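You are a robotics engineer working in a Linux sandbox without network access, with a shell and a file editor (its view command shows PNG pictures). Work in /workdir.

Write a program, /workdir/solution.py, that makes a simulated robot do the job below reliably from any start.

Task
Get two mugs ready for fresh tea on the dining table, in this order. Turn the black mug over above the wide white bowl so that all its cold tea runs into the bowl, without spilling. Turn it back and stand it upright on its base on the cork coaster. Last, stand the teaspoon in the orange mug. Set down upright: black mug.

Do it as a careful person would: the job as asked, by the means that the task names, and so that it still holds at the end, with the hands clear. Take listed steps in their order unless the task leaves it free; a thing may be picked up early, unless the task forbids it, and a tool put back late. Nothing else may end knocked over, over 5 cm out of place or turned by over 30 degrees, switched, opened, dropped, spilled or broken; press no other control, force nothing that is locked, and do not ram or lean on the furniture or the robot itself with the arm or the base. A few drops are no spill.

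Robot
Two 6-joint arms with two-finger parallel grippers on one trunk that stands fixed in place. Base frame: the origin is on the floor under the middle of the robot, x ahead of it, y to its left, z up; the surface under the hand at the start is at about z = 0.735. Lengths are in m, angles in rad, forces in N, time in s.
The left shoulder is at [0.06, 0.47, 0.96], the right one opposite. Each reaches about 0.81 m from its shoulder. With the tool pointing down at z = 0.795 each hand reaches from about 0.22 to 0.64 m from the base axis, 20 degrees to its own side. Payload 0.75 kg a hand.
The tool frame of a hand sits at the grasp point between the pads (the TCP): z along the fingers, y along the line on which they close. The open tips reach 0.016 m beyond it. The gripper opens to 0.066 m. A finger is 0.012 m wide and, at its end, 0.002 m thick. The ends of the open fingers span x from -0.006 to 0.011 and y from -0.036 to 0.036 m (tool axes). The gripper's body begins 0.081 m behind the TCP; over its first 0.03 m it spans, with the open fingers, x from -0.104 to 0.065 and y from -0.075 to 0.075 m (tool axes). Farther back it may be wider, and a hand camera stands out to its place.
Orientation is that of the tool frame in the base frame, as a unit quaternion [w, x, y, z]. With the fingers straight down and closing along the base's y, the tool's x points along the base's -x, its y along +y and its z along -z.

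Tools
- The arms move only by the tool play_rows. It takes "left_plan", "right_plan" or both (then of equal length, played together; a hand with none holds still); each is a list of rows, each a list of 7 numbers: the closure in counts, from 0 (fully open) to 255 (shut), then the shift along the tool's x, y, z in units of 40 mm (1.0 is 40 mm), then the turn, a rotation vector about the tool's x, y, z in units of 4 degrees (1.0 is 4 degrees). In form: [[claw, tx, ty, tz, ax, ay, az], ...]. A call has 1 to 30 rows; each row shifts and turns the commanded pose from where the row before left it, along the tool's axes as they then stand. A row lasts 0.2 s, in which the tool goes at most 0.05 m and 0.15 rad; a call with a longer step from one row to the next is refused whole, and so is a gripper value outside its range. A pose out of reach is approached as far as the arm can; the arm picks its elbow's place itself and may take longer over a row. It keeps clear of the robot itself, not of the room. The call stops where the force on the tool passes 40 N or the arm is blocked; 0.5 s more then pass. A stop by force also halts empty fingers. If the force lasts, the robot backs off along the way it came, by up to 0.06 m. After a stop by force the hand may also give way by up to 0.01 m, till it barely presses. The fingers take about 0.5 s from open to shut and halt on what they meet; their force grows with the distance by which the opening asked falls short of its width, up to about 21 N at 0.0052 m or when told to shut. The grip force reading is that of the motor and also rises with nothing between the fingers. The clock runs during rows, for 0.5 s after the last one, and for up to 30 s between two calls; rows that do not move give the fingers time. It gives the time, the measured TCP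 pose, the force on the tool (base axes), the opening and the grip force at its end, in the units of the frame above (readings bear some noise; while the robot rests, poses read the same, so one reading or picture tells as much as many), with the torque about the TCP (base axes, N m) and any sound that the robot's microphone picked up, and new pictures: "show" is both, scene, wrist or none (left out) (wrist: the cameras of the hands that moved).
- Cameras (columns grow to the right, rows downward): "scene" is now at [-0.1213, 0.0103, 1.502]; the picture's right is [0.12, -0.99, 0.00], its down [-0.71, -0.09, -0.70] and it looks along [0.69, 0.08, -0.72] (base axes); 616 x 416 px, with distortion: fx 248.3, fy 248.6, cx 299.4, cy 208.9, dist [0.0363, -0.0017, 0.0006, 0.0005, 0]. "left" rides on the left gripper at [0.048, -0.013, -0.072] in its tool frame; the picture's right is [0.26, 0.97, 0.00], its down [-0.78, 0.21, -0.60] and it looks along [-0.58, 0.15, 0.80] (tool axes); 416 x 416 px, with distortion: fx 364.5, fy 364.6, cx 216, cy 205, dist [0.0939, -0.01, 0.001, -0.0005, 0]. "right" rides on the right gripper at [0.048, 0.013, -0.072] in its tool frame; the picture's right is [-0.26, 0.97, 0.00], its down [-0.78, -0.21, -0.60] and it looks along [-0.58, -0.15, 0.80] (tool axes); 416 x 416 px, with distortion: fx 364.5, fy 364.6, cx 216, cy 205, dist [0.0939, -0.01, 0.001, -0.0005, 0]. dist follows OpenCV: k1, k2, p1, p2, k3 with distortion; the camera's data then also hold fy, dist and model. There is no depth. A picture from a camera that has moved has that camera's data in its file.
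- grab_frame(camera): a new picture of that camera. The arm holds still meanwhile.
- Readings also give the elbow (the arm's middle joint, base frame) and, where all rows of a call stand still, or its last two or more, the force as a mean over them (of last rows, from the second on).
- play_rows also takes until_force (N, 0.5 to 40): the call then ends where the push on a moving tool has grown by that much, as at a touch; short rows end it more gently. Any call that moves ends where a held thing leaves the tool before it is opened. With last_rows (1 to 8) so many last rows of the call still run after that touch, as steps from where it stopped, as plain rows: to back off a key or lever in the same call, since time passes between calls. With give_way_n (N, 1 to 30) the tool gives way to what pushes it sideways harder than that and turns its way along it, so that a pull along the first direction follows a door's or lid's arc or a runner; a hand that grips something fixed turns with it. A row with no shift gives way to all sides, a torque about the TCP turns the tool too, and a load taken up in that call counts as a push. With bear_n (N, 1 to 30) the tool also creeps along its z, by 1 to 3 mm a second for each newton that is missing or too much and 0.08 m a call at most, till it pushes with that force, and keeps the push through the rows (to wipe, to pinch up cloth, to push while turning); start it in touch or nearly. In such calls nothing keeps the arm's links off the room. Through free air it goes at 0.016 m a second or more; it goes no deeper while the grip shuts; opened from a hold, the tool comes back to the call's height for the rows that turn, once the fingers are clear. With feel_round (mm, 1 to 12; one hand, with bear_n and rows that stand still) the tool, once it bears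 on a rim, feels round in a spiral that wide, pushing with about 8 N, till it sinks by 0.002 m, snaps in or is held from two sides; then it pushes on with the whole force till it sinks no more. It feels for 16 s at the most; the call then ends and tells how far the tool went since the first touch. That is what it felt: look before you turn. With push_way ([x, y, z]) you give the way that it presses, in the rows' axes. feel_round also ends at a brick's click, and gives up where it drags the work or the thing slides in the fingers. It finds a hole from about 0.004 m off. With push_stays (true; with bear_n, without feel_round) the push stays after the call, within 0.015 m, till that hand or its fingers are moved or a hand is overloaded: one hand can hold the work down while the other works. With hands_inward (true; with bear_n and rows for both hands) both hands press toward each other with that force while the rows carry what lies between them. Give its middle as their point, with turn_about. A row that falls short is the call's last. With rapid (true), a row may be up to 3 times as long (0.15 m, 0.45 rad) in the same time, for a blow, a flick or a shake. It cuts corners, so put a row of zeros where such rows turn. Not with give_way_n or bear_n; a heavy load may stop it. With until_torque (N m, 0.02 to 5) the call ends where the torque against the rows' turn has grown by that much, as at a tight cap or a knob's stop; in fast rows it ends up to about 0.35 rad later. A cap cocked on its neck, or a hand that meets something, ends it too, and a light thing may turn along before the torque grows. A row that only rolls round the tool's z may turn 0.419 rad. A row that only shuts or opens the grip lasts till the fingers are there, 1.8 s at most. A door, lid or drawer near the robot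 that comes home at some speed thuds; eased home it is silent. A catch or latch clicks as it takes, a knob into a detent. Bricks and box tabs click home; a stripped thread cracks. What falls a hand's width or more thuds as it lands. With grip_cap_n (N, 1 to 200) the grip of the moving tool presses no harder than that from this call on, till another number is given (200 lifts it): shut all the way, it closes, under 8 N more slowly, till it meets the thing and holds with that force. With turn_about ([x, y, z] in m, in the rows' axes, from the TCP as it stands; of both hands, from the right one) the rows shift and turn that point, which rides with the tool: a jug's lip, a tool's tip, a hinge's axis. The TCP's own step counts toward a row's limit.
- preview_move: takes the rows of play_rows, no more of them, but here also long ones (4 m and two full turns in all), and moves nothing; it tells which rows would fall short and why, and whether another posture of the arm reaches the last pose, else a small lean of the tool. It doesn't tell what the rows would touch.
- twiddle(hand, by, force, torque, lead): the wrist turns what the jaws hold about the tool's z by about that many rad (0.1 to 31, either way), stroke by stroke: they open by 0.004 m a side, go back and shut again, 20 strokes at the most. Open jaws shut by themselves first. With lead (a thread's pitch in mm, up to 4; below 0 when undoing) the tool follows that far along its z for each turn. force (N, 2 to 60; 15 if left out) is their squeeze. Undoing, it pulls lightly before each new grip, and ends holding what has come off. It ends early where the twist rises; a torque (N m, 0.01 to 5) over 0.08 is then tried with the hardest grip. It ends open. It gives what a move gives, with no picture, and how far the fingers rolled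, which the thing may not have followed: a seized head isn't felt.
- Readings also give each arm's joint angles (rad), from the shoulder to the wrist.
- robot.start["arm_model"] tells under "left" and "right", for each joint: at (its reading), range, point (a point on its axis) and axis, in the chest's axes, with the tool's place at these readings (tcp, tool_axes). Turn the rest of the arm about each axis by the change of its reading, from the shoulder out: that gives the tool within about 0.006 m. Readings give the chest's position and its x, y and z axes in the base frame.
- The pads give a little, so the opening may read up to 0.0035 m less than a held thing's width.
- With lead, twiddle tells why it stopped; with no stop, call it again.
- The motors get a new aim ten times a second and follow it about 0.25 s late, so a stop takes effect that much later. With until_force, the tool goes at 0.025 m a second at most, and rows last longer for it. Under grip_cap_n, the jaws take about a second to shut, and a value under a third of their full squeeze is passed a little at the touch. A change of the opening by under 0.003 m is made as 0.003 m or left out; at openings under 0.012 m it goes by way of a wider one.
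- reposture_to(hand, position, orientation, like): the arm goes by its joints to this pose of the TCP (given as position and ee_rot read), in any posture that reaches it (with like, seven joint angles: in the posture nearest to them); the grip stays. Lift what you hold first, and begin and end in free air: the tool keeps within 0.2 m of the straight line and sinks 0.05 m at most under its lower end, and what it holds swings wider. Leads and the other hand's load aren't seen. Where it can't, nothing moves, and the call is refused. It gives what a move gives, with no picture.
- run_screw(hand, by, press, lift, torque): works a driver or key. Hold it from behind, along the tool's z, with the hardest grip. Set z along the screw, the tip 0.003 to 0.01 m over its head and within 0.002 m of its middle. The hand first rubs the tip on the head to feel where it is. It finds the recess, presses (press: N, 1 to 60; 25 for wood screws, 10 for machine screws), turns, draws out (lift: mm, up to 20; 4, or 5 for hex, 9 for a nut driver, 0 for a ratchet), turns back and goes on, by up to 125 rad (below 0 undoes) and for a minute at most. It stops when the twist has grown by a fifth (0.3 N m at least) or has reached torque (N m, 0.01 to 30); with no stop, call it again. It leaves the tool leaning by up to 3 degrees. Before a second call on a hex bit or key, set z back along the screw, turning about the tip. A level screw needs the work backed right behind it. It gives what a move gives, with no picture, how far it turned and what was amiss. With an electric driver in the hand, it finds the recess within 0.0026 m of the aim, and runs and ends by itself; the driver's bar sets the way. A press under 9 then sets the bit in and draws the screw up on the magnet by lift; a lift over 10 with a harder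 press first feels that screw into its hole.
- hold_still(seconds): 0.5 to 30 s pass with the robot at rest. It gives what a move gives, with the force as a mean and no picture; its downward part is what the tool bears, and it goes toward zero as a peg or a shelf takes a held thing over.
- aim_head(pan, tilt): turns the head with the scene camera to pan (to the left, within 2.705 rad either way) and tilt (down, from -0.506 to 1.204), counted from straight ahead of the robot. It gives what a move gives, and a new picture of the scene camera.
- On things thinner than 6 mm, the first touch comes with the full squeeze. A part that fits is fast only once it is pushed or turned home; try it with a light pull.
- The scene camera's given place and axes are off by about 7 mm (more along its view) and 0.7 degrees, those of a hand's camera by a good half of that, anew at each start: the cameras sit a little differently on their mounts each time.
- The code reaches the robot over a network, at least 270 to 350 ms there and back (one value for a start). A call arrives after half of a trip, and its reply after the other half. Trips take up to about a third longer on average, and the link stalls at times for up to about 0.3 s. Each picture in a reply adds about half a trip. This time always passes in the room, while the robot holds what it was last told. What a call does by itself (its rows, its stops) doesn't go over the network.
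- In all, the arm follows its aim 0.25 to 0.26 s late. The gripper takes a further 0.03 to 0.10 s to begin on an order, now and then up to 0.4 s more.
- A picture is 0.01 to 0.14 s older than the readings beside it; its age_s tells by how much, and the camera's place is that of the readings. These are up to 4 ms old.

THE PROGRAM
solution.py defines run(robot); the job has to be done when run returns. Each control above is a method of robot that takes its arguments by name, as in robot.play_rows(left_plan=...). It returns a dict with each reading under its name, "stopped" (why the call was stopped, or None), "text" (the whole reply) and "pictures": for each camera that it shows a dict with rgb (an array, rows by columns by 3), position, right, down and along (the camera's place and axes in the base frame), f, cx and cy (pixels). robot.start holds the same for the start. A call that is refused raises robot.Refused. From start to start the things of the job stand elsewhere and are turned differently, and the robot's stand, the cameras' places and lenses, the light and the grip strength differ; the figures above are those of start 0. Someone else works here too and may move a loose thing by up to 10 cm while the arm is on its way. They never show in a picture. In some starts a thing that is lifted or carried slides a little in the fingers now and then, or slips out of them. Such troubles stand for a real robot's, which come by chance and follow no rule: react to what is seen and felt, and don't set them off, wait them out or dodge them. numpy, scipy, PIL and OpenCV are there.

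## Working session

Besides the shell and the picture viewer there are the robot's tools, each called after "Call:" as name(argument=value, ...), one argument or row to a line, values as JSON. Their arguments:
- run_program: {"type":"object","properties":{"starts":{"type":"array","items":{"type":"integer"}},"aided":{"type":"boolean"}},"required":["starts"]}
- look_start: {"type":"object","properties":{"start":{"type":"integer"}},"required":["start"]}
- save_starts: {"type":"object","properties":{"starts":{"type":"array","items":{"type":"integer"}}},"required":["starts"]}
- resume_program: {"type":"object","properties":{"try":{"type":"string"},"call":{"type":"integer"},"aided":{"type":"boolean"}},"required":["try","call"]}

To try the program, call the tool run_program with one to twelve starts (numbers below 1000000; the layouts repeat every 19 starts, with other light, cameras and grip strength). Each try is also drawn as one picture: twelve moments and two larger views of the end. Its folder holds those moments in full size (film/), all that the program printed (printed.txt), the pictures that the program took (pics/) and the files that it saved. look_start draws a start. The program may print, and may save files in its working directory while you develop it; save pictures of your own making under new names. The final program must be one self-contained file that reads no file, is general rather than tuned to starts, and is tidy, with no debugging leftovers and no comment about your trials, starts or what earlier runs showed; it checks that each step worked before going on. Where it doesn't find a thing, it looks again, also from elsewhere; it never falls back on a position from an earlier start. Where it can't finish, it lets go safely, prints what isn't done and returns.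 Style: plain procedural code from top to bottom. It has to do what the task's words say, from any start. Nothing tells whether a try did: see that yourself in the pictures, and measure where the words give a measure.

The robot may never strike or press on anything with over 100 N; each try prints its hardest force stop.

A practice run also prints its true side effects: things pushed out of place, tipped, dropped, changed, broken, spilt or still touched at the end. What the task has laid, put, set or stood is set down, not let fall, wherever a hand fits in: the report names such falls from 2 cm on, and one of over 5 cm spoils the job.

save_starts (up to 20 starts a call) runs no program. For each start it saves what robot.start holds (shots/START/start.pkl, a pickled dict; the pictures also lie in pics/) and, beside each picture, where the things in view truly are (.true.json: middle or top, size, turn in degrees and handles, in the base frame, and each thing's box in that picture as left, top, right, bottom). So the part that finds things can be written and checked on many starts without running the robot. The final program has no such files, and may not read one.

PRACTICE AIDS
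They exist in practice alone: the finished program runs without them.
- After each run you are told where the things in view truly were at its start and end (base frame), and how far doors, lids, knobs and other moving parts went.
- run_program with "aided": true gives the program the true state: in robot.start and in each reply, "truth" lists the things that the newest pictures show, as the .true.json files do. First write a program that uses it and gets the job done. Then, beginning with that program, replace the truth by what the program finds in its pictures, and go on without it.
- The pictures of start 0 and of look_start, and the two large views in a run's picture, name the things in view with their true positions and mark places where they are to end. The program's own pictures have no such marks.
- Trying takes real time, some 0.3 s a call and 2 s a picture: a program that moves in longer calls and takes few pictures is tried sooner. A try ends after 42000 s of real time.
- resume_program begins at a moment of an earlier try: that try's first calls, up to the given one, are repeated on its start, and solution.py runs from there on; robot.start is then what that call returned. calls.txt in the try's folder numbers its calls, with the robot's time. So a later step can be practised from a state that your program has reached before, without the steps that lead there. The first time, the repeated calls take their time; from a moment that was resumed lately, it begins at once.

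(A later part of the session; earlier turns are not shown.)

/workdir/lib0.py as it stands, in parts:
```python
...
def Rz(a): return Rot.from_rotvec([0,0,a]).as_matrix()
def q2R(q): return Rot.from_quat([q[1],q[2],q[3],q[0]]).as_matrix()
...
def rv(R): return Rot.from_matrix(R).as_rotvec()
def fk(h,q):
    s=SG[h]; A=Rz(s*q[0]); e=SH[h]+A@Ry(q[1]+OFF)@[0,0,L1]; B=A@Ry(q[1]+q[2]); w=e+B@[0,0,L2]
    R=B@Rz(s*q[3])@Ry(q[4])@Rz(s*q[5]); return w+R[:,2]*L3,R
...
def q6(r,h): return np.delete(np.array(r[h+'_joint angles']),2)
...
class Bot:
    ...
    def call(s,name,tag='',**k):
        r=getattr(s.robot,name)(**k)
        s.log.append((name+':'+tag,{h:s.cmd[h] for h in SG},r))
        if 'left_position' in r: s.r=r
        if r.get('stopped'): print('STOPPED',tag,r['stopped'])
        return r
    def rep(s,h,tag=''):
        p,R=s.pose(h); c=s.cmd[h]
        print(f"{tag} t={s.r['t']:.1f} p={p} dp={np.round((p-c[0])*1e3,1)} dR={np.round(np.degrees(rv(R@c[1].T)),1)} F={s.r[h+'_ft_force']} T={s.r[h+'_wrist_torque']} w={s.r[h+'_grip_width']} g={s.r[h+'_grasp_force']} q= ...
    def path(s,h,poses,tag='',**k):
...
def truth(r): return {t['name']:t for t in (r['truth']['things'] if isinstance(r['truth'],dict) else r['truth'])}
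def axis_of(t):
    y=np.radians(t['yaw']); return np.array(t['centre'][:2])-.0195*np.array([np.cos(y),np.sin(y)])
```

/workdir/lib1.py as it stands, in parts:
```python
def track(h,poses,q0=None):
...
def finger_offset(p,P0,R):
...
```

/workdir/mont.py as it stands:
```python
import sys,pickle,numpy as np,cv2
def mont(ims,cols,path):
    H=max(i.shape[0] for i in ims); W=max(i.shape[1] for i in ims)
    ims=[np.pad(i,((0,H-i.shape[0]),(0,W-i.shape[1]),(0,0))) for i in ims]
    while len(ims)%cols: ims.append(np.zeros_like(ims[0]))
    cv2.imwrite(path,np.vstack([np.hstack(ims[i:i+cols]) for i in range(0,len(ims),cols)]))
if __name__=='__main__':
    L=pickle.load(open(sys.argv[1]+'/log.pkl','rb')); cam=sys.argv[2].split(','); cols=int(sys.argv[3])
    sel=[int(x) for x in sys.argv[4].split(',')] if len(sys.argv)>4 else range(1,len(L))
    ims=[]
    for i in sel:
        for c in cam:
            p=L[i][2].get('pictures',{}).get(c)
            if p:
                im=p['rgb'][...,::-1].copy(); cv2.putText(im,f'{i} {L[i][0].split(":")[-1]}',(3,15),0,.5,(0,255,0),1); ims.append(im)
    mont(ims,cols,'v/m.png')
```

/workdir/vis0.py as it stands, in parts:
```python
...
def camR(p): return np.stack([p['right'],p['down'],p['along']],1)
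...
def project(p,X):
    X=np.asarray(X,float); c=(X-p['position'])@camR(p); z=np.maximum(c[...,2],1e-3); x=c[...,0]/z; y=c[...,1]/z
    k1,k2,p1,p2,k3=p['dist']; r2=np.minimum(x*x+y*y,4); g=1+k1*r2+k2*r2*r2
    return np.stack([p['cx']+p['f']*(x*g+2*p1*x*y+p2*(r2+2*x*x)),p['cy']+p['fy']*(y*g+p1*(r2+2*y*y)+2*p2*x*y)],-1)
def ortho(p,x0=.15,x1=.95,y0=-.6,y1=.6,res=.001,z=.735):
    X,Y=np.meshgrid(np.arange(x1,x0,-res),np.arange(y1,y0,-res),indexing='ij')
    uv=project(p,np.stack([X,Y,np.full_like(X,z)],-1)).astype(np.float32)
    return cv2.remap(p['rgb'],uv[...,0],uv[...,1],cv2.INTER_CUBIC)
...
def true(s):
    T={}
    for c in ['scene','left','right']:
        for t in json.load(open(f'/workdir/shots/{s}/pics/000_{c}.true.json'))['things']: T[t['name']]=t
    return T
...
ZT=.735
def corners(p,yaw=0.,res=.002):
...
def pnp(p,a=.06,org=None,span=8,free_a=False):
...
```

View /workdir/v/m.png

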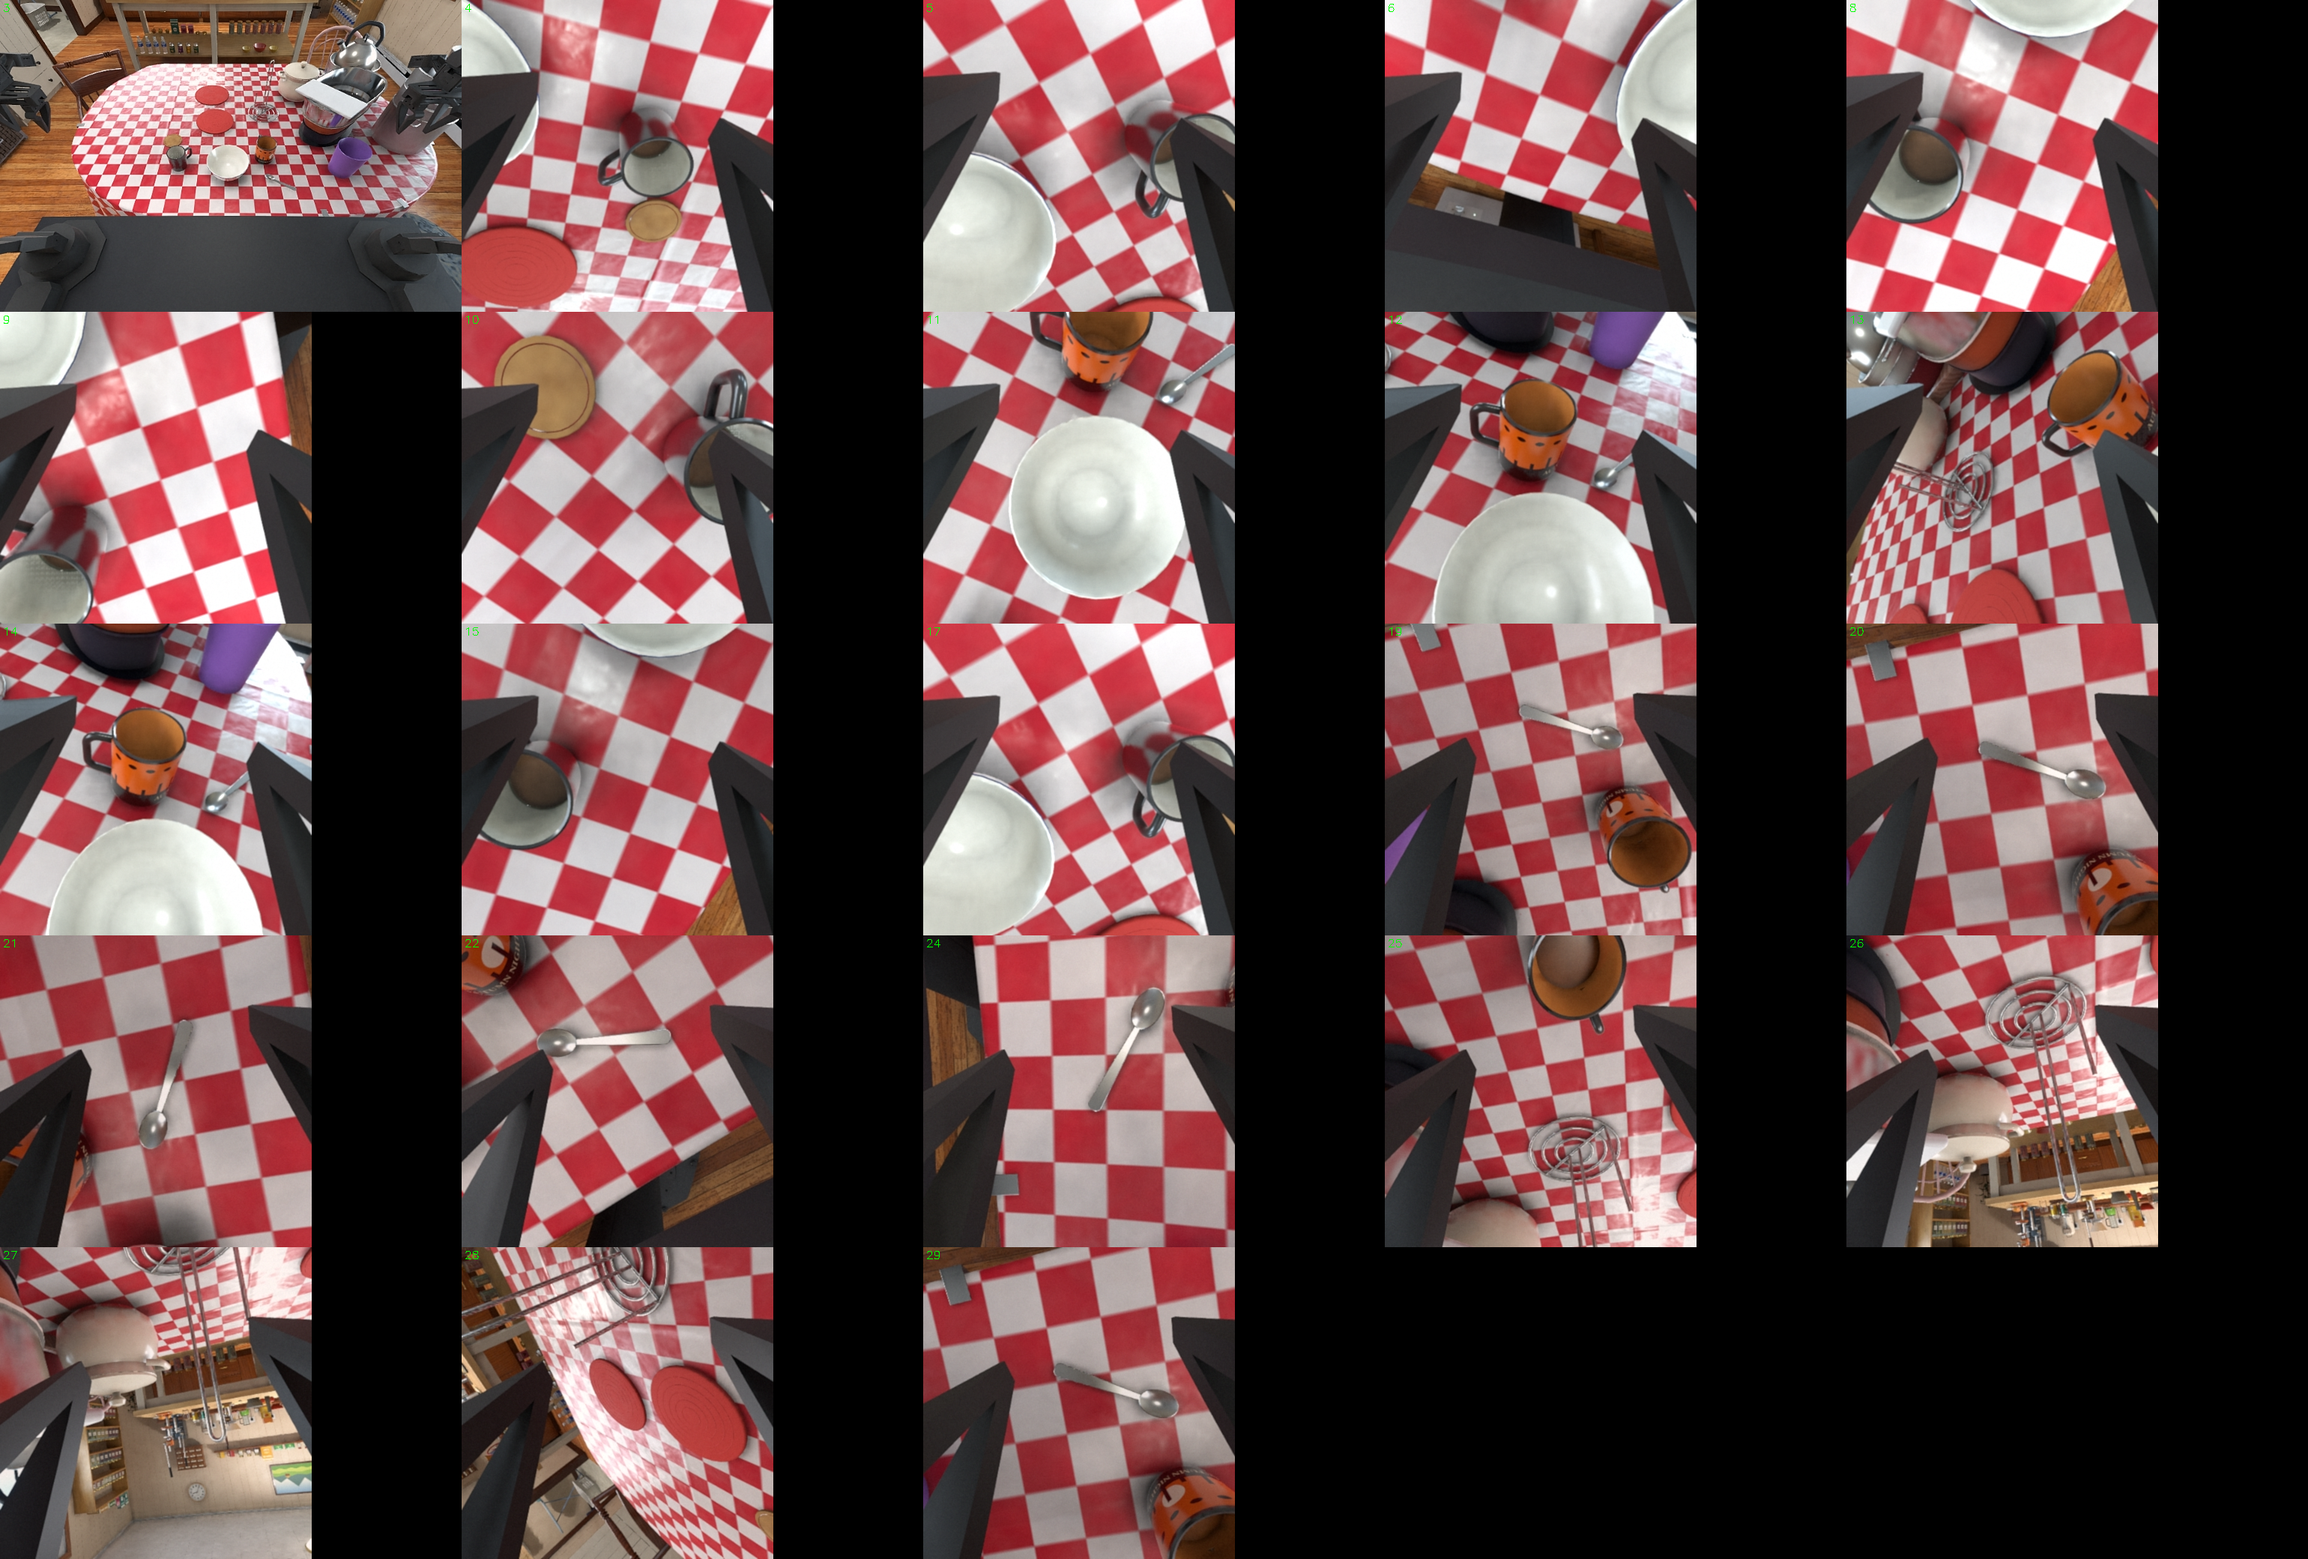

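```bash
cd /workdir && cat > t8.py <<'E'
from lib0 import *
from vis0 import *
from mont import mont
ims=[]
for s in (1,11,12,16):
    L=pickle.load(open(f'runs/006_start{s}/log.pkl','rb'))
    org=pnp(L[0][2]['pictures']['scene'],span=2)['org']
    c=pnp(L[3][2]['pictures']['scene'],org=org,span=2)
    print(s,c['n'],c['rms'],np.degrees(c['x'][:3]),c['x'][3:],L[3][2]['pictures']['scene']['position'])
    ims.append(ortho(c['cam'],.2,.8,-.6,.5,.001)[...,::-1])
mont(ims,2,'v/m.png')
E
python t8.py
```

```text
1 200 0.24264438861786816 [0.1223 0.3815 0.2204] [ 0.0031 -0.0041  0.0005] [-0.1245 -0.0001  1.4962]
11 199 0.27126920525856707 [ 0.2256  0.0593 -0.7834] [ 0.0001 -0.0054  0.0124] [-0.1225  0.      1.494 ]
12 196 0.32026600308910697 [-0.1211  0.3856 -0.354 ] [-0.0059  0.005   0.0061] [-0.1246 -0.0001  1.496 ]
16 193 0.2541015718444913 [-0.1448 -0.2957 -0.0208] [ 0.0006  0.005  -0.0116] [-0.1245  0.      1.4962]
```

View /workdir/v/m.png

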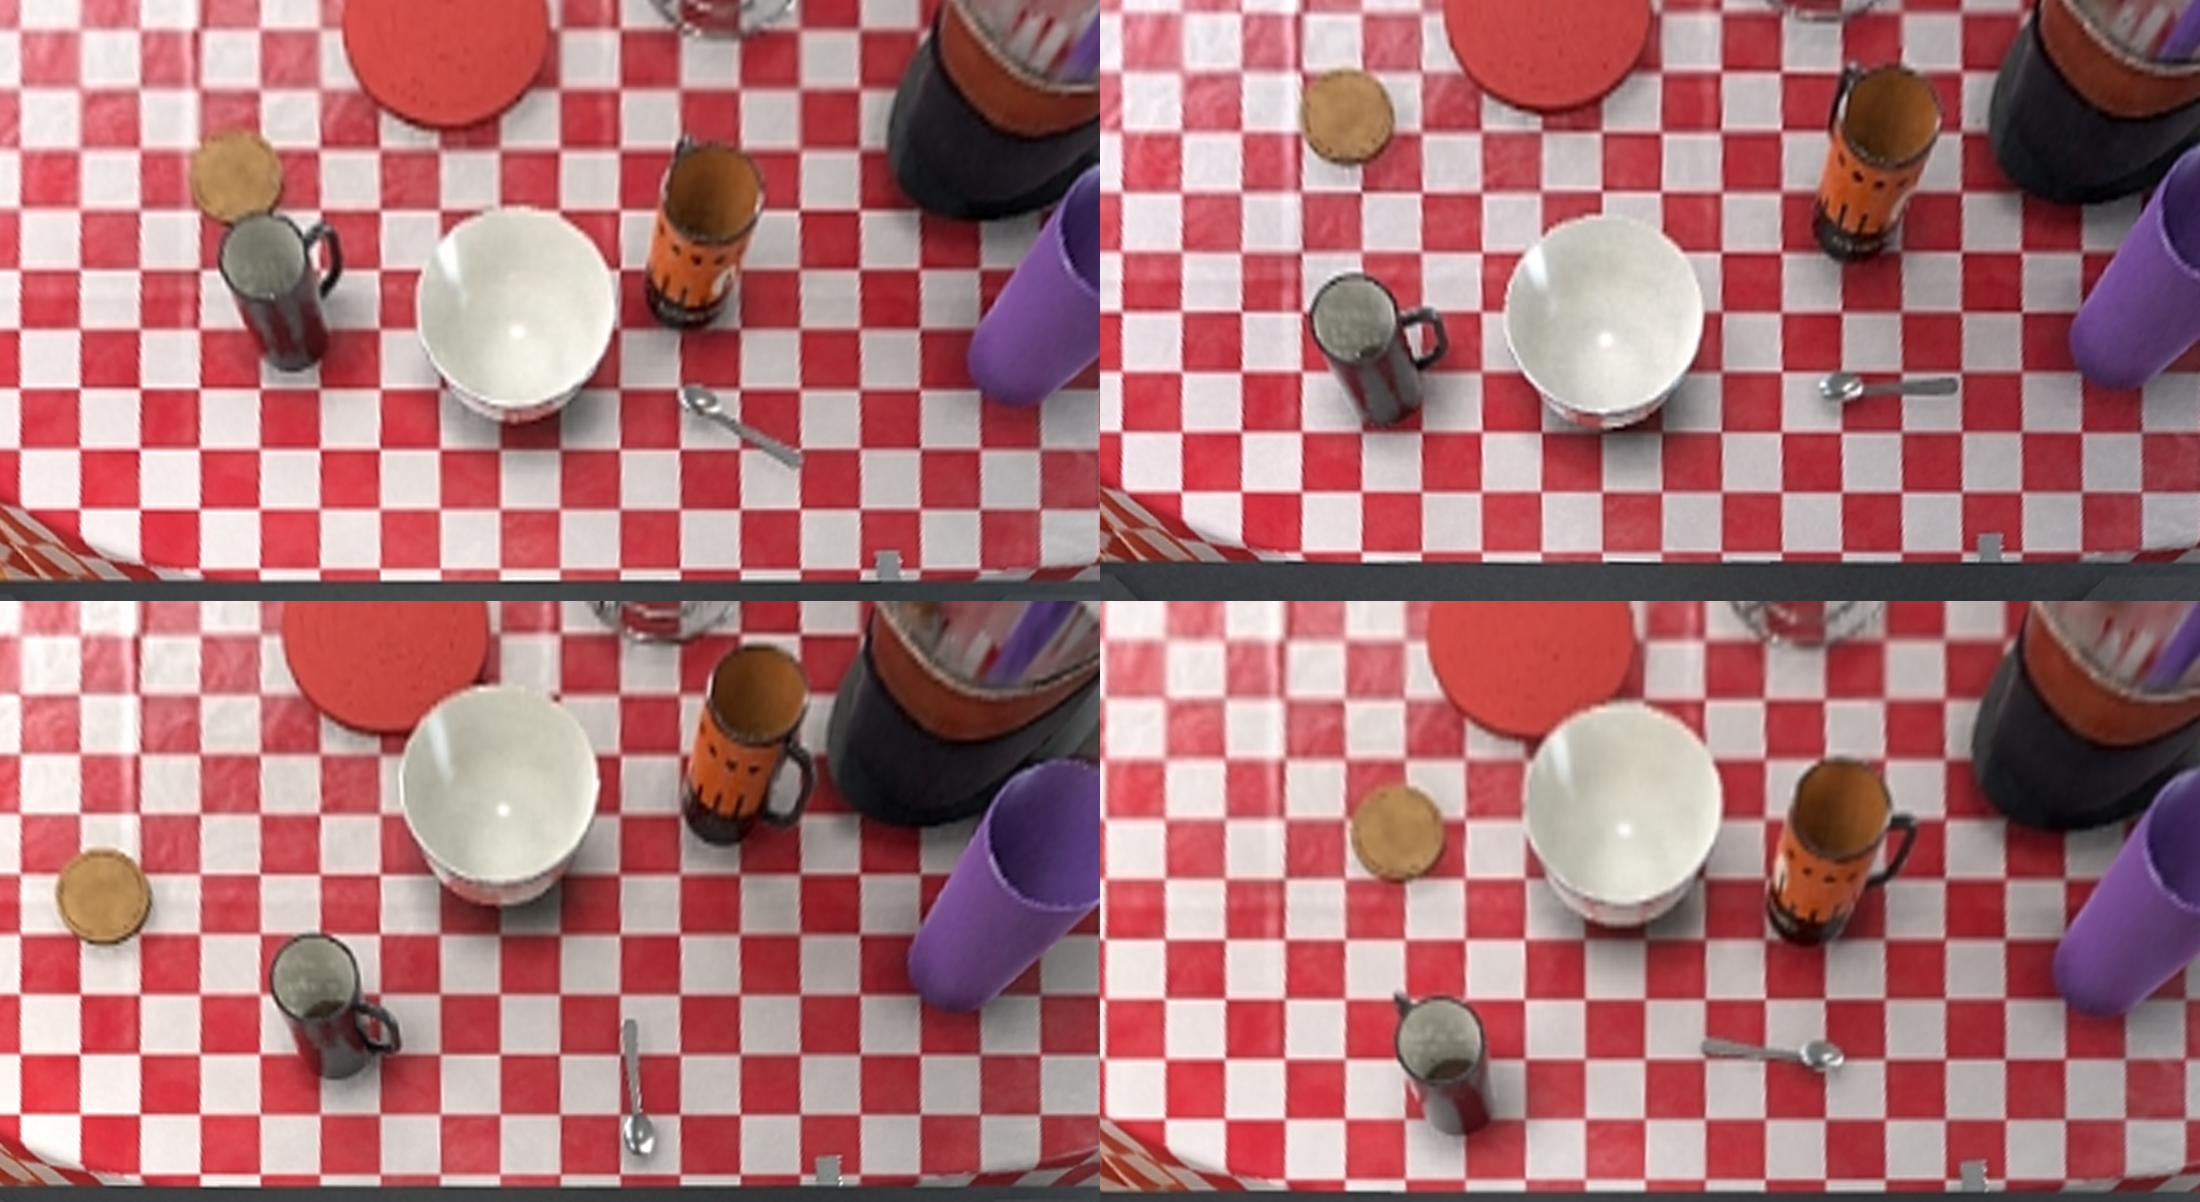

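```bash
cd /workdir && cat > t9.py <<'E'
from lib0 import *
from vis0 import *
import glob
exec(open('lib1.py').read())
np.set_printoptions(precision=2,suppress=True,linewidth=170)
# focal test
def matches(p,org):
    s=pnp(p,org=org)
    if s is None or s['n']<8: return None
    d,sg=corners(p); D=Rot.from_rotvec(s['x'][:3]).apply(d); c=s['cam']['position']; xy=c[:2]+D[:,:2]*(ZT-c[2])/D[:,2:]
    n=np.round((xy-org)/.06); ok=np.linalg.norm(xy-org-n*.06,axis=1)<.002
    uv=project(p,p['position']+d)[ok]; return s['cam'],np.c_[org+n*.06,np.full(len(n),ZT)][ok],uv
for s in (1,11,12,16):
    L=pickle.load(open(f'runs/006_start{s}/log.pkl','rb'))
    org=pnp(L[0][2]['pictures']['scene'],span=2)['org']
    for h in ('left','right','scene'):
        M=[matches(l[2]['pictures'][h],org) for l in L if h in l[2].get('pictures',{})]; M=[m for m in M if m]
        def res(x):
            o=[]
            for i,(c,X,uv) in enumerate(M):
                q=dict(c); R=Rot.from_rotvec(x[3+6*i:6+6*i]).as_matrix(); q['position']=c['position']+x[6+6*i:9+6*i]
                for k in('right','down','along'): q[k]=R@c[k]
                q['f']=c['f']*(1+x[0]); q['fy']=c['fy']*(1+x[0]); q['cx']=c['cx']+x[1]; q['cy']=c['cy']+x[2]
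                o.append((project(q,X)-uv).ravel())
            return np.concatenate(o)
        r=least_squares(res,np.zeros(3+6*len(M)),loss='soft_l1',f_scale=.3,x_scale='jac')
        extra=''
        if h!='scene':
            r0=L[0][2]; P,R=np.array(r0[h+'_position']),q2R(r0[h+'_ee_rot']); p=r0['pictures'][h]
            extra=(finger_offset(p,P,R)-R.T@(p['position']-P))@(R.T@camR(p))*1e3
        print(s,h,len(M),'df%',(r.x[0]*100).round(2),'dc',r.x[1:3],'rms',np.sqrt((res(np.zeros_like(r.x))**2).mean()).round(3),np.sqrt((r.fun**2).mean()).round(3),extra)
E
python t9.py
cat > t10.py <<'E'
from lib0 import *
from vis0 import *
np.set_printoptions(precision=3,suppress=True,linewidth=190)
for s in range(19):
    T=true(s); m=axis_of(T['coffee mug']); o=axis_of(T['autumn mug']); c=np.array(T['cork coaster']['centre'][:2]); b=np.array(T['noodle bowl']['centre'][:2]); sp=T['teaspoon']
    l=T.get('plastic box lid'); dl=None
    if l:
        y=np.radians(l['yaw']); e=Rz(y)[:2,:2].T@(o-l['centre'][:2]); dl=np.linalg.norm(np.maximum(abs(e)-np.array(l['size'][:2])/2,0)).round(3)
    print(s,'mug',m,int(T['coffee mug']['yaw']),'d',np.linalg.norm(m-[.06,.47]).round(3),'bowl',b,np.linalg.norm(b-[.06,.47]).round(3),'coa',c,np.linalg.norm(c-[.06,.47]).round(3),'or',o,int(T['autumn mug']['yaw']),'lid',dl,'sp',np.array(sp['centre'][:2]),int(sp['yaw']),'mb',np.linalg.norm(m-b).round(3))
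E
python t10.py
```

```text
1 left 13 df% 0.13 dc [-0.42 -0.56] rms 0.282 0.279 [-2.51  0.3   1.09]
1 right 11 df% -0.19 dc [-0.89 -0.86] rms 0.342 0.336 [-0.67  4.41 -7.56]
1 scene 2 df% 0.01 dc [-0.47 -0.23] rms 0.14 0.133 
11 left 13 df% 0.06 dc [-0.41 -0.49] rms 0.25 0.245 [-0.11 -3.06 17.56]
11 right 11 df% 0.21 dc [-0.67 -0.2 ] rms 0.318 0.313 [-1.17  2.24 -0.58]
11 scene 2 df% 0.22 dc [-0.48 -0.68] rms 0.125 0.117 
12 left 13 df% 0.09 dc [-0.25 -0.34] rms 0.328 0.326 [-0.7   0.53 -4.84]
12 right 10 df% -0.42 dc [-0.49 -1.51] rms 0.29 0.285 [ 0.94 -0.77  7.03]
12 scene 2 df% -0.12 dc [-0.44 -0.13] rms 0.143 0.136 
16 left 13 df% 0.13 dc [-0.09 -0.1 ] rms 0.219 0.215 [ 1.24 -2.09 19.78]
16 right 11 df% 0.24 dc [-0.7 -0.1] rms 0.279 0.265 [  3.68  -0.38 -10.14]
16 scene 2 df% 0.17 dc [-0.45 -0.4 ] rms 0.137 0.131 
0 mug [0.459 0.149] -170 d 0.512 bowl [ 0.419 -0.019] 0.607 coa [0.504 0.291] 0.479 or [ 0.489 -0.202] 16 lid 0.161 sp [ 0.355 -0.296] -7 mb 0.173
1 mug [0.464 0.216] -50 d 0.478 bowl [ 0.435 -0.007] 0.607 coa [0.621 0.27 ] 0.596 or [ 0.508 -0.177] 16 lid 0.2 sp [ 0.371 -0.232] -29 mb 0.225
2 mug [ 0.341 -0.034] 151 d 0.577 bowl [ 0.543 -0.065] 0.721 coa [0.537 0.224] 0.537 or [ 0.587 -0.29 ] 116 lid None sp [ 0.332 -0.351] 61 mb 0.204
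3 mug [0.312 0.18 ] -134 d 0.384 bowl [ 0.479 -0.022] 0.646 coa [0.536 0.163] 0.566 or [ 0.529 -0.207] -102 lid 0.164 sp [ 0.359 -0.289] -51 mb 0.262
4 mug [0.521 0.262] -24 d 0.506 bowl [0.553 0.013] 0.672 coa [0.586 0.389] 0.532 or [ 0.637 -0.168] 162 lid None sp [ 0.386 -0.123] -162 mb 0.251
5 mug [0.367 0.058] 157 d 0.513 bowl [0.593 0.056] 0.675 coa [0.485 0.294] 0.46 or [ 0.644 -0.231] -170 lid None sp [ 0.444 -0.297] 163 mb 0.226
6 mug [0.401 0.138] 43 d 0.476 bowl [ 0.448 -0.071] 0.666 coa [0.565 0.315] 0.528 or [ 0.534 -0.258] 173 lid None sp [ 0.414 -0.41 ] -40 mb 0.214
7 mug [0.316 0.106] 106 d 0.445 bowl [0.498 0.035] 0.617 coa [0.63  0.262] 0.607 or [ 0.556 -0.203] -164 lid 0.15 sp [ 0.353 -0.274] -56 mb 0.195
8 mug [0.396 0.15 ] 74 d 0.464 bowl [ 0.509 -0.017] 0.662 coa [0.554 0.176] 0.575 or [ 0.621 -0.19 ] -148 lid 0.12 sp [ 0.301 -0.324] -164 mb 0.202
9 mug [0.398 0.156] 132 d 0.462 bowl [ 0.422 -0.028] 0.616 coa [0.553 0.162] 0.581 or [ 0.623 -0.226] 113 lid 0.089 sp [ 0.458 -0.283] -17 mb 0.185
10 mug [0.344 0.159] -150 d 0.421 bowl [ 0.537 -0.02 ] 0.684 coa [0.53  0.204] 0.54 or [ 0.552 -0.212] -72 lid 0.145 sp [ 0.298 -0.297] -167 mb 0.263
11 mug [0.393 0.226] -73 d 0.413 bowl [0.412 0.005] 0.583 coa [0.665 0.261] 0.64 or [ 0.559 -0.243] 24 lid 0.117 sp [ 0.395 -0.279] 3 mb 0.221
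12 mug [0.364 0.162] -110 d 0.432 bowl [ 0.551 -0.001] 0.68 coa [0.508 0.393] 0.455 or [ 0.601 -0.224] -130 lid 0.066 sp [ 0.318 -0.136] 94 mb 0.249
13 mug [0.315 0.19 ] -34 d 0.379 bowl [ 0.472 -0.022] 0.642 coa [0.625 0.295] 0.591 or [ 0.547 -0.224] -12 lid 0.139 sp [ 0.338 -0.287] 67 mb 0.264
14 mug [0.442 0.196] -148 d 0.47 bowl [ 0.46  -0.028] 0.639 coa [0.626 0.309] 0.588 or [ 0.606 -0.247] 14 lid 0.084 sp [ 0.404 -0.244] 153 mb 0.225
15 mug [0.324 0.151] -139 d 0.414 bowl [0.539 0.043] 0.642 coa [0.489 0.336] 0.449 or [ 0.612 -0.223] 8 lid None sp [ 0.428 -0.268] -95 mb 0.241
16 mug [0.312 0.133] 38 d 0.421 bowl [ 0.537 -0.027] 0.689 coa [0.576 0.194] 0.585 or [ 0.504 -0.214] -85 lid 0.175 sp [ 0.357 -0.176] 173 mb 0.276
17 mug [0.37  0.252] -151 d 0.379 bowl [ 0.409 -0.025] 0.606 coa [0.631 0.281] 0.601 or [ 0.648 -0.247] 163 lid 0.057 sp [ 0.422 -0.216] -137 mb 0.28
18 mug [0.335 0.214] -8 d 0.376 bowl [0.417 0.032] 0.565 coa [0.581 0.352] 0.534 or [ 0.571 -0.187] 166 lid None sp [ 0.389 -0.218] -131 mb 0.199
```

```bash
cd /workdir && cat > t11.py <<'E'
from lib0 import *
import glob
exec(open('lib1.py').read())
np.set_printoptions(precision=2,suppress=True,linewidth=170)
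def jac(h,q):
    p,R=fk(h,q); J=np.zeros((6,6))
    for i in range(6):
        p2,R2=fk(h,q+1e-5*np.eye(6)[i]); J[:3,i]=(p2-p)/1e-5; J[3:,i]=rv(R2@R.T)/1e-5
    return J
E=[];T=[]
for f in sorted(glob.glob('runs/*/log.pkl')):
    L=pickle.load(open(f,'rb'))
    for n,c,r in L[1:]:
        if 'left_position' not in r or r.get('stopped'): continue
        for h in ('left',):
            q=q6(r,h); a=track(h,[(np.array(r[h+'_position']),q2R(r[h+'_ee_rot']))],q); b=track(h,[c[h]],q)
            if not a or not b or abs(q[4])<.3: continue
            E.append(a[0][0]-b[0][0]); T.append(jac(h,q).T@np.r_[r[h+'_ft_force'],r[h+'_wrist_torque']])
E=np.array(E);T=np.array(T); print(E.shape)
import matplotlib; matplotlib.use('Agg'); import matplotlib.pyplot as plt
fig,ax=plt.subplots(2,3,figsize=(13,7))
for i in range(6):
    ax.flat[i].plot(np.degrees(E[:,i]),T[:,i],'.'); ax.flat[i].grid(); ax.flat[i].set_xlim(-4,4); print(i,np.polyfit(E[:,i],T[:,i],1))
plt.savefig('v/k.png')
E
python t11.py
```

```text
(396, 6)Traceback (most recent call last):
  File "/workdir/t11.py", line 20, in <module>
    import matplotlib; matplotlib.use('Agg'); import matplotlib.pyplot as plt
    ^^^^^^^^^^^^^^^^^
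ModuleNotFoundError: No module named 'matplotlib'
```

```bash
cd /workdir && sed -i '/^import matplotlib/,$d' t11.py && cat >> t11.py <<'E'
for i in range(6): print(i,np.polyfit(E[:,i],T[:,i],1),np.corrcoef(E[:,i],T[:,i])[0,1].round(3))
E
python t11.py; cat > t12.py <<'E'
from lib0 import *
from vis0 import *
from mont import mont
exec(open('lib1.py').read())
ims=[]
for s,h in ((11,'left'),(16,'left'),(16,'right'),(1,'left'),(1,'right'),(12,'right')):
    L=pickle.load(open(f'runs/006_start{s}/log.pkl','rb')); out=[]
    for l in L:
        r0=l[2]
        if h not in r0.get('pictures',{}): continue
        P,R=np.array(r0[h+'_position']),q2R(r0[h+'_ee_rot']); p=r0['pictures'][h]
        c=finger_offset(p,P,R)-R.T@(p['position']-P); out.append(c@(R.T@camR(p))*1e3)
        if len(out)==2:
            im=cv2.resize(p['rgb'][...,::-1],None,fx=1.5,fy=1.5); im=(255*(im/255.)**.6).astype(np.uint8)
            for cc,col in((c,(0,255,0)),(0*c,(255,0,0))):
              for sg in(-1,1):
                X=np.array([[-.0031-.182*.04,sg*.033,-.024],[-.0031,sg*.033,.016],[.0084,sg*.0314,.016],[.0084+.145*.04,sg*(.0314+.667*.04),-.024]])
                cv2.polylines(im,[(project(p,P+(X-cc)@R.T)*1.5).astype(np.int32)],False,col,1)
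            ims.append(im)
    print(s,h,r0[h+'_grip_width'],R.T@(p['position']-P),np.round(out,1)[:,2],np.median(out,0))
mont(ims,3,'v/m.png')
E
python t12.py
```

```text
(396, 6)
0 [-3.43 -0.06] -0.035
1 [117.89  -0.07] 0.79
2 [218.7   0.1] 0.615
3 [16.59 -0.12] 0.351
4 [ 9.45 -0.2 ] 0.034
5 [2.96 0.02] 0.318
11 left 0.066 [ 0.0474 -0.0122 -0.0728] [17.6 10.3  9.8 10.6  9.9  9.8 10.8 10.1 10.1 15.9 10.2 10.2  9.8] [-2.1988  0.3962 10.1638]
16 left 0.066 [ 0.0487 -0.0136 -0.0721] [19.8 12.1 12.4 10.5 10.7 11.5 11.  10.9 11.2 16.  11.1 11.  11.9] [-1.6625 -0.3206 11.2351]
16 right 0.066 [ 0.0457  0.0125 -0.0704] [-10.1 -10.1  -9.4 -10.2  -9.7  -9.7 -16.3   8.3   8.9  -2.3  -9.4] [ 3.6779 -0.6272 -9.6545]
1 left 0.0659 [ 0.0485 -0.0116 -0.0721] [ 1.1  1.5  1.5  2.   1.4  1.4  1.8  1.3  2.4 12.4  2.3  1.1  0.8] [-1.0997 -0.0752  1.4971]
1 right 0.0659 [ 0.0478  0.012  -0.0714] [ -7.6  -7.6  -7.7  -6.8  -6.6  -7.   -7.5 -13.2  -5.9  -4.8  -8.3] [-1.1419  4.4157 -7.5094]
12 right 0.066 [ 0.0485  0.0129 -0.0713] [ 7.   6.   5.3  6.   5.5  5.1 16.   6.2  6.2  8.2  5.3] [ 0.8922 -0.7747  6.0002]
```

View /workdir/v/m.png

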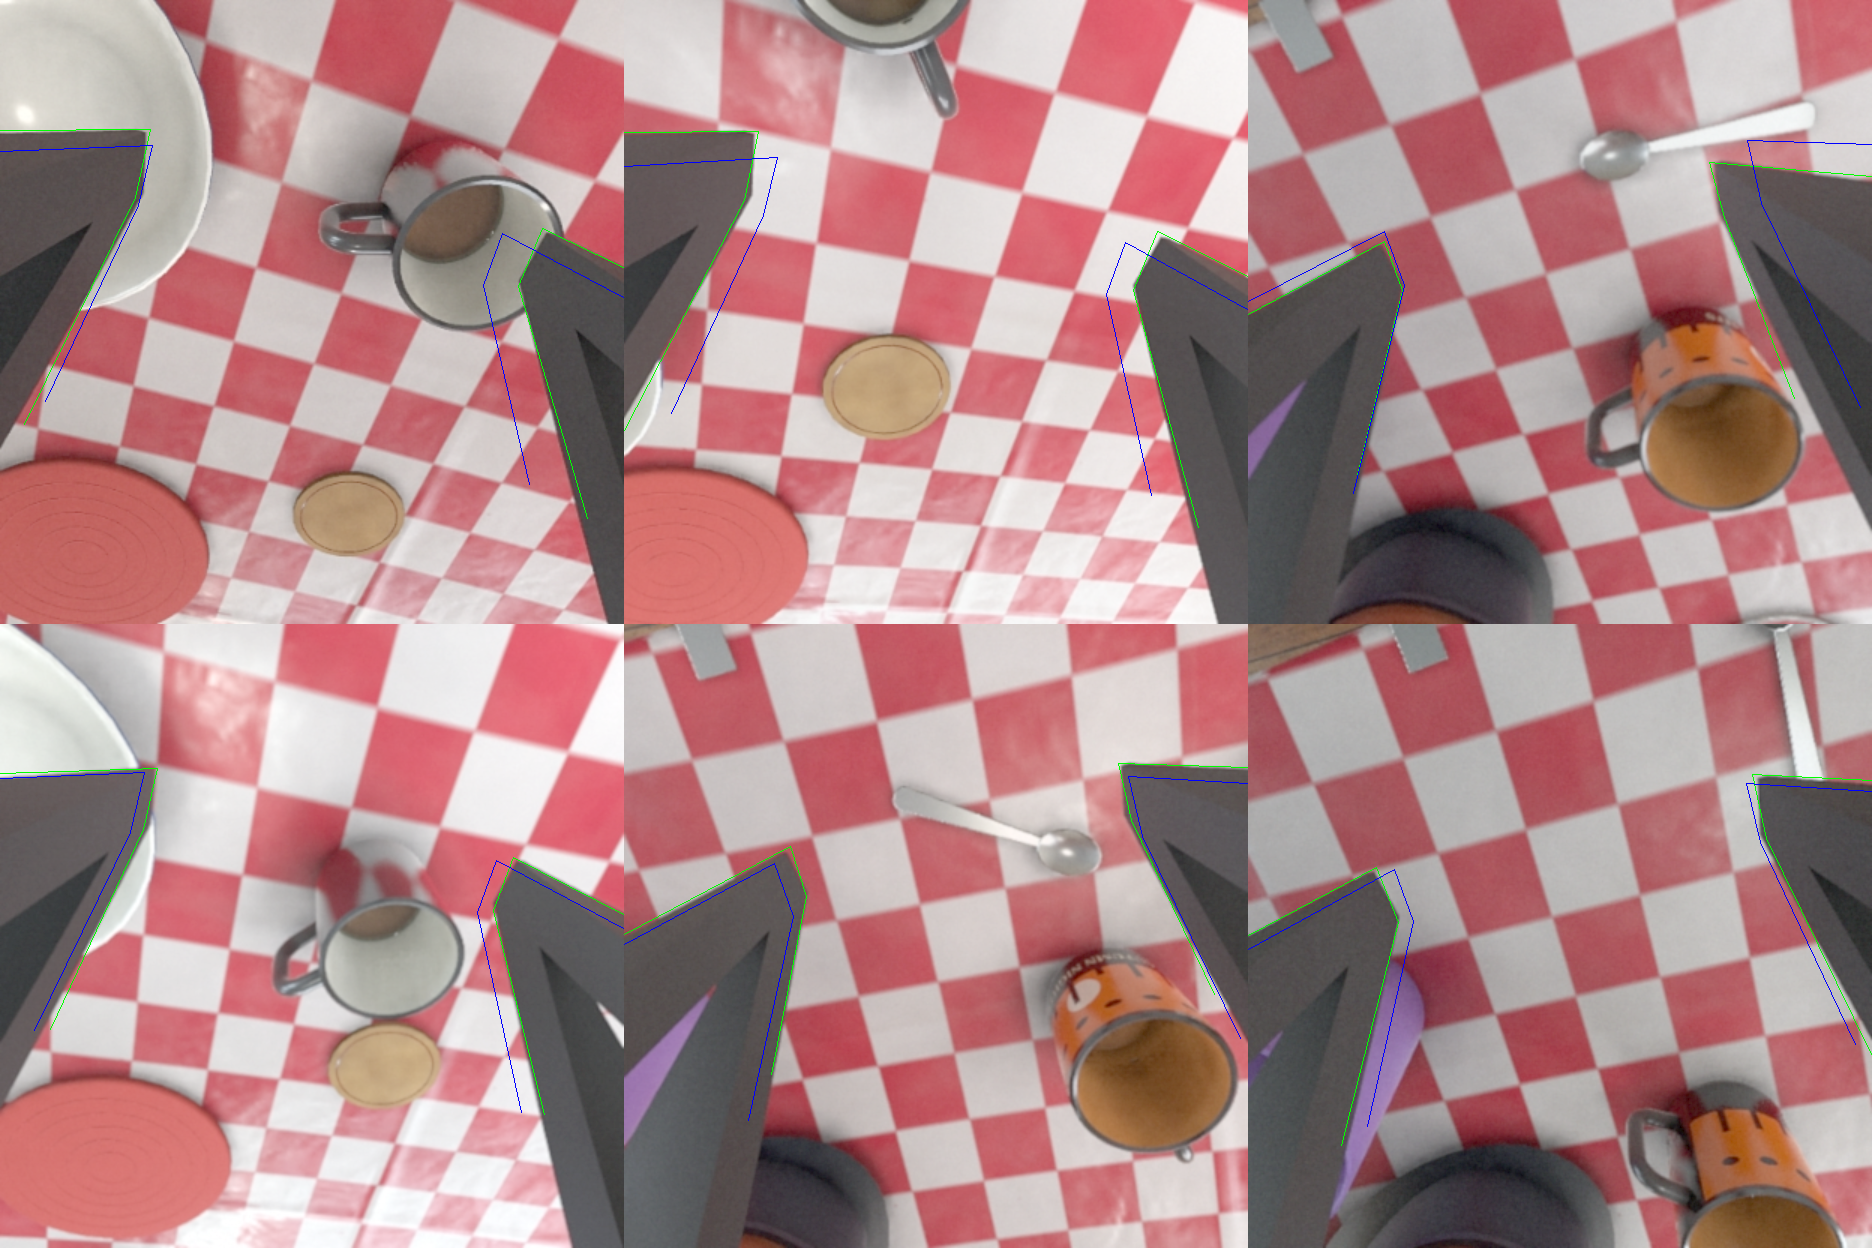

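```bash
mkdir -p /workdir/src && cd /workdir && cat > t13.py <<'E'
from lib0 import *
from vis0 import *
from mont import mont
ims=[]
for s in (1,11,12,16):
    L=pickle.load(open(f'runs/006_start{s}/log.pkl','rb'))
    org=pnp(L[0][2]['pictures']['scene'],span=2)['org']
    t=truth(L[0][2])['teaspoon']
    for i in (20,21,22,24):
        c=pnp(L[i][2]['pictures']['right'],org=org)['cam']
        A=Rz(np.radians(t['yaw']))
        V,U=np.meshgrid(np.arange(-.04,.04,.0004),np.arange(-.1,.1,.0004),indexing='ij')
        X=np.stack([V,U,0*U],-1)@A.T+[t['centre'][0],t['centre'][1],.74]
        uv=project(c,X).astype(np.float32); im=cv2.remap(c['rgb'],uv[...,0],uv[...,1],cv2.INTER_CUBIC)[...,::-1].copy()
        ims.append(im)
mont(ims,4,'v/m.png')
E
python t13.py
```

```text
(no output)
```

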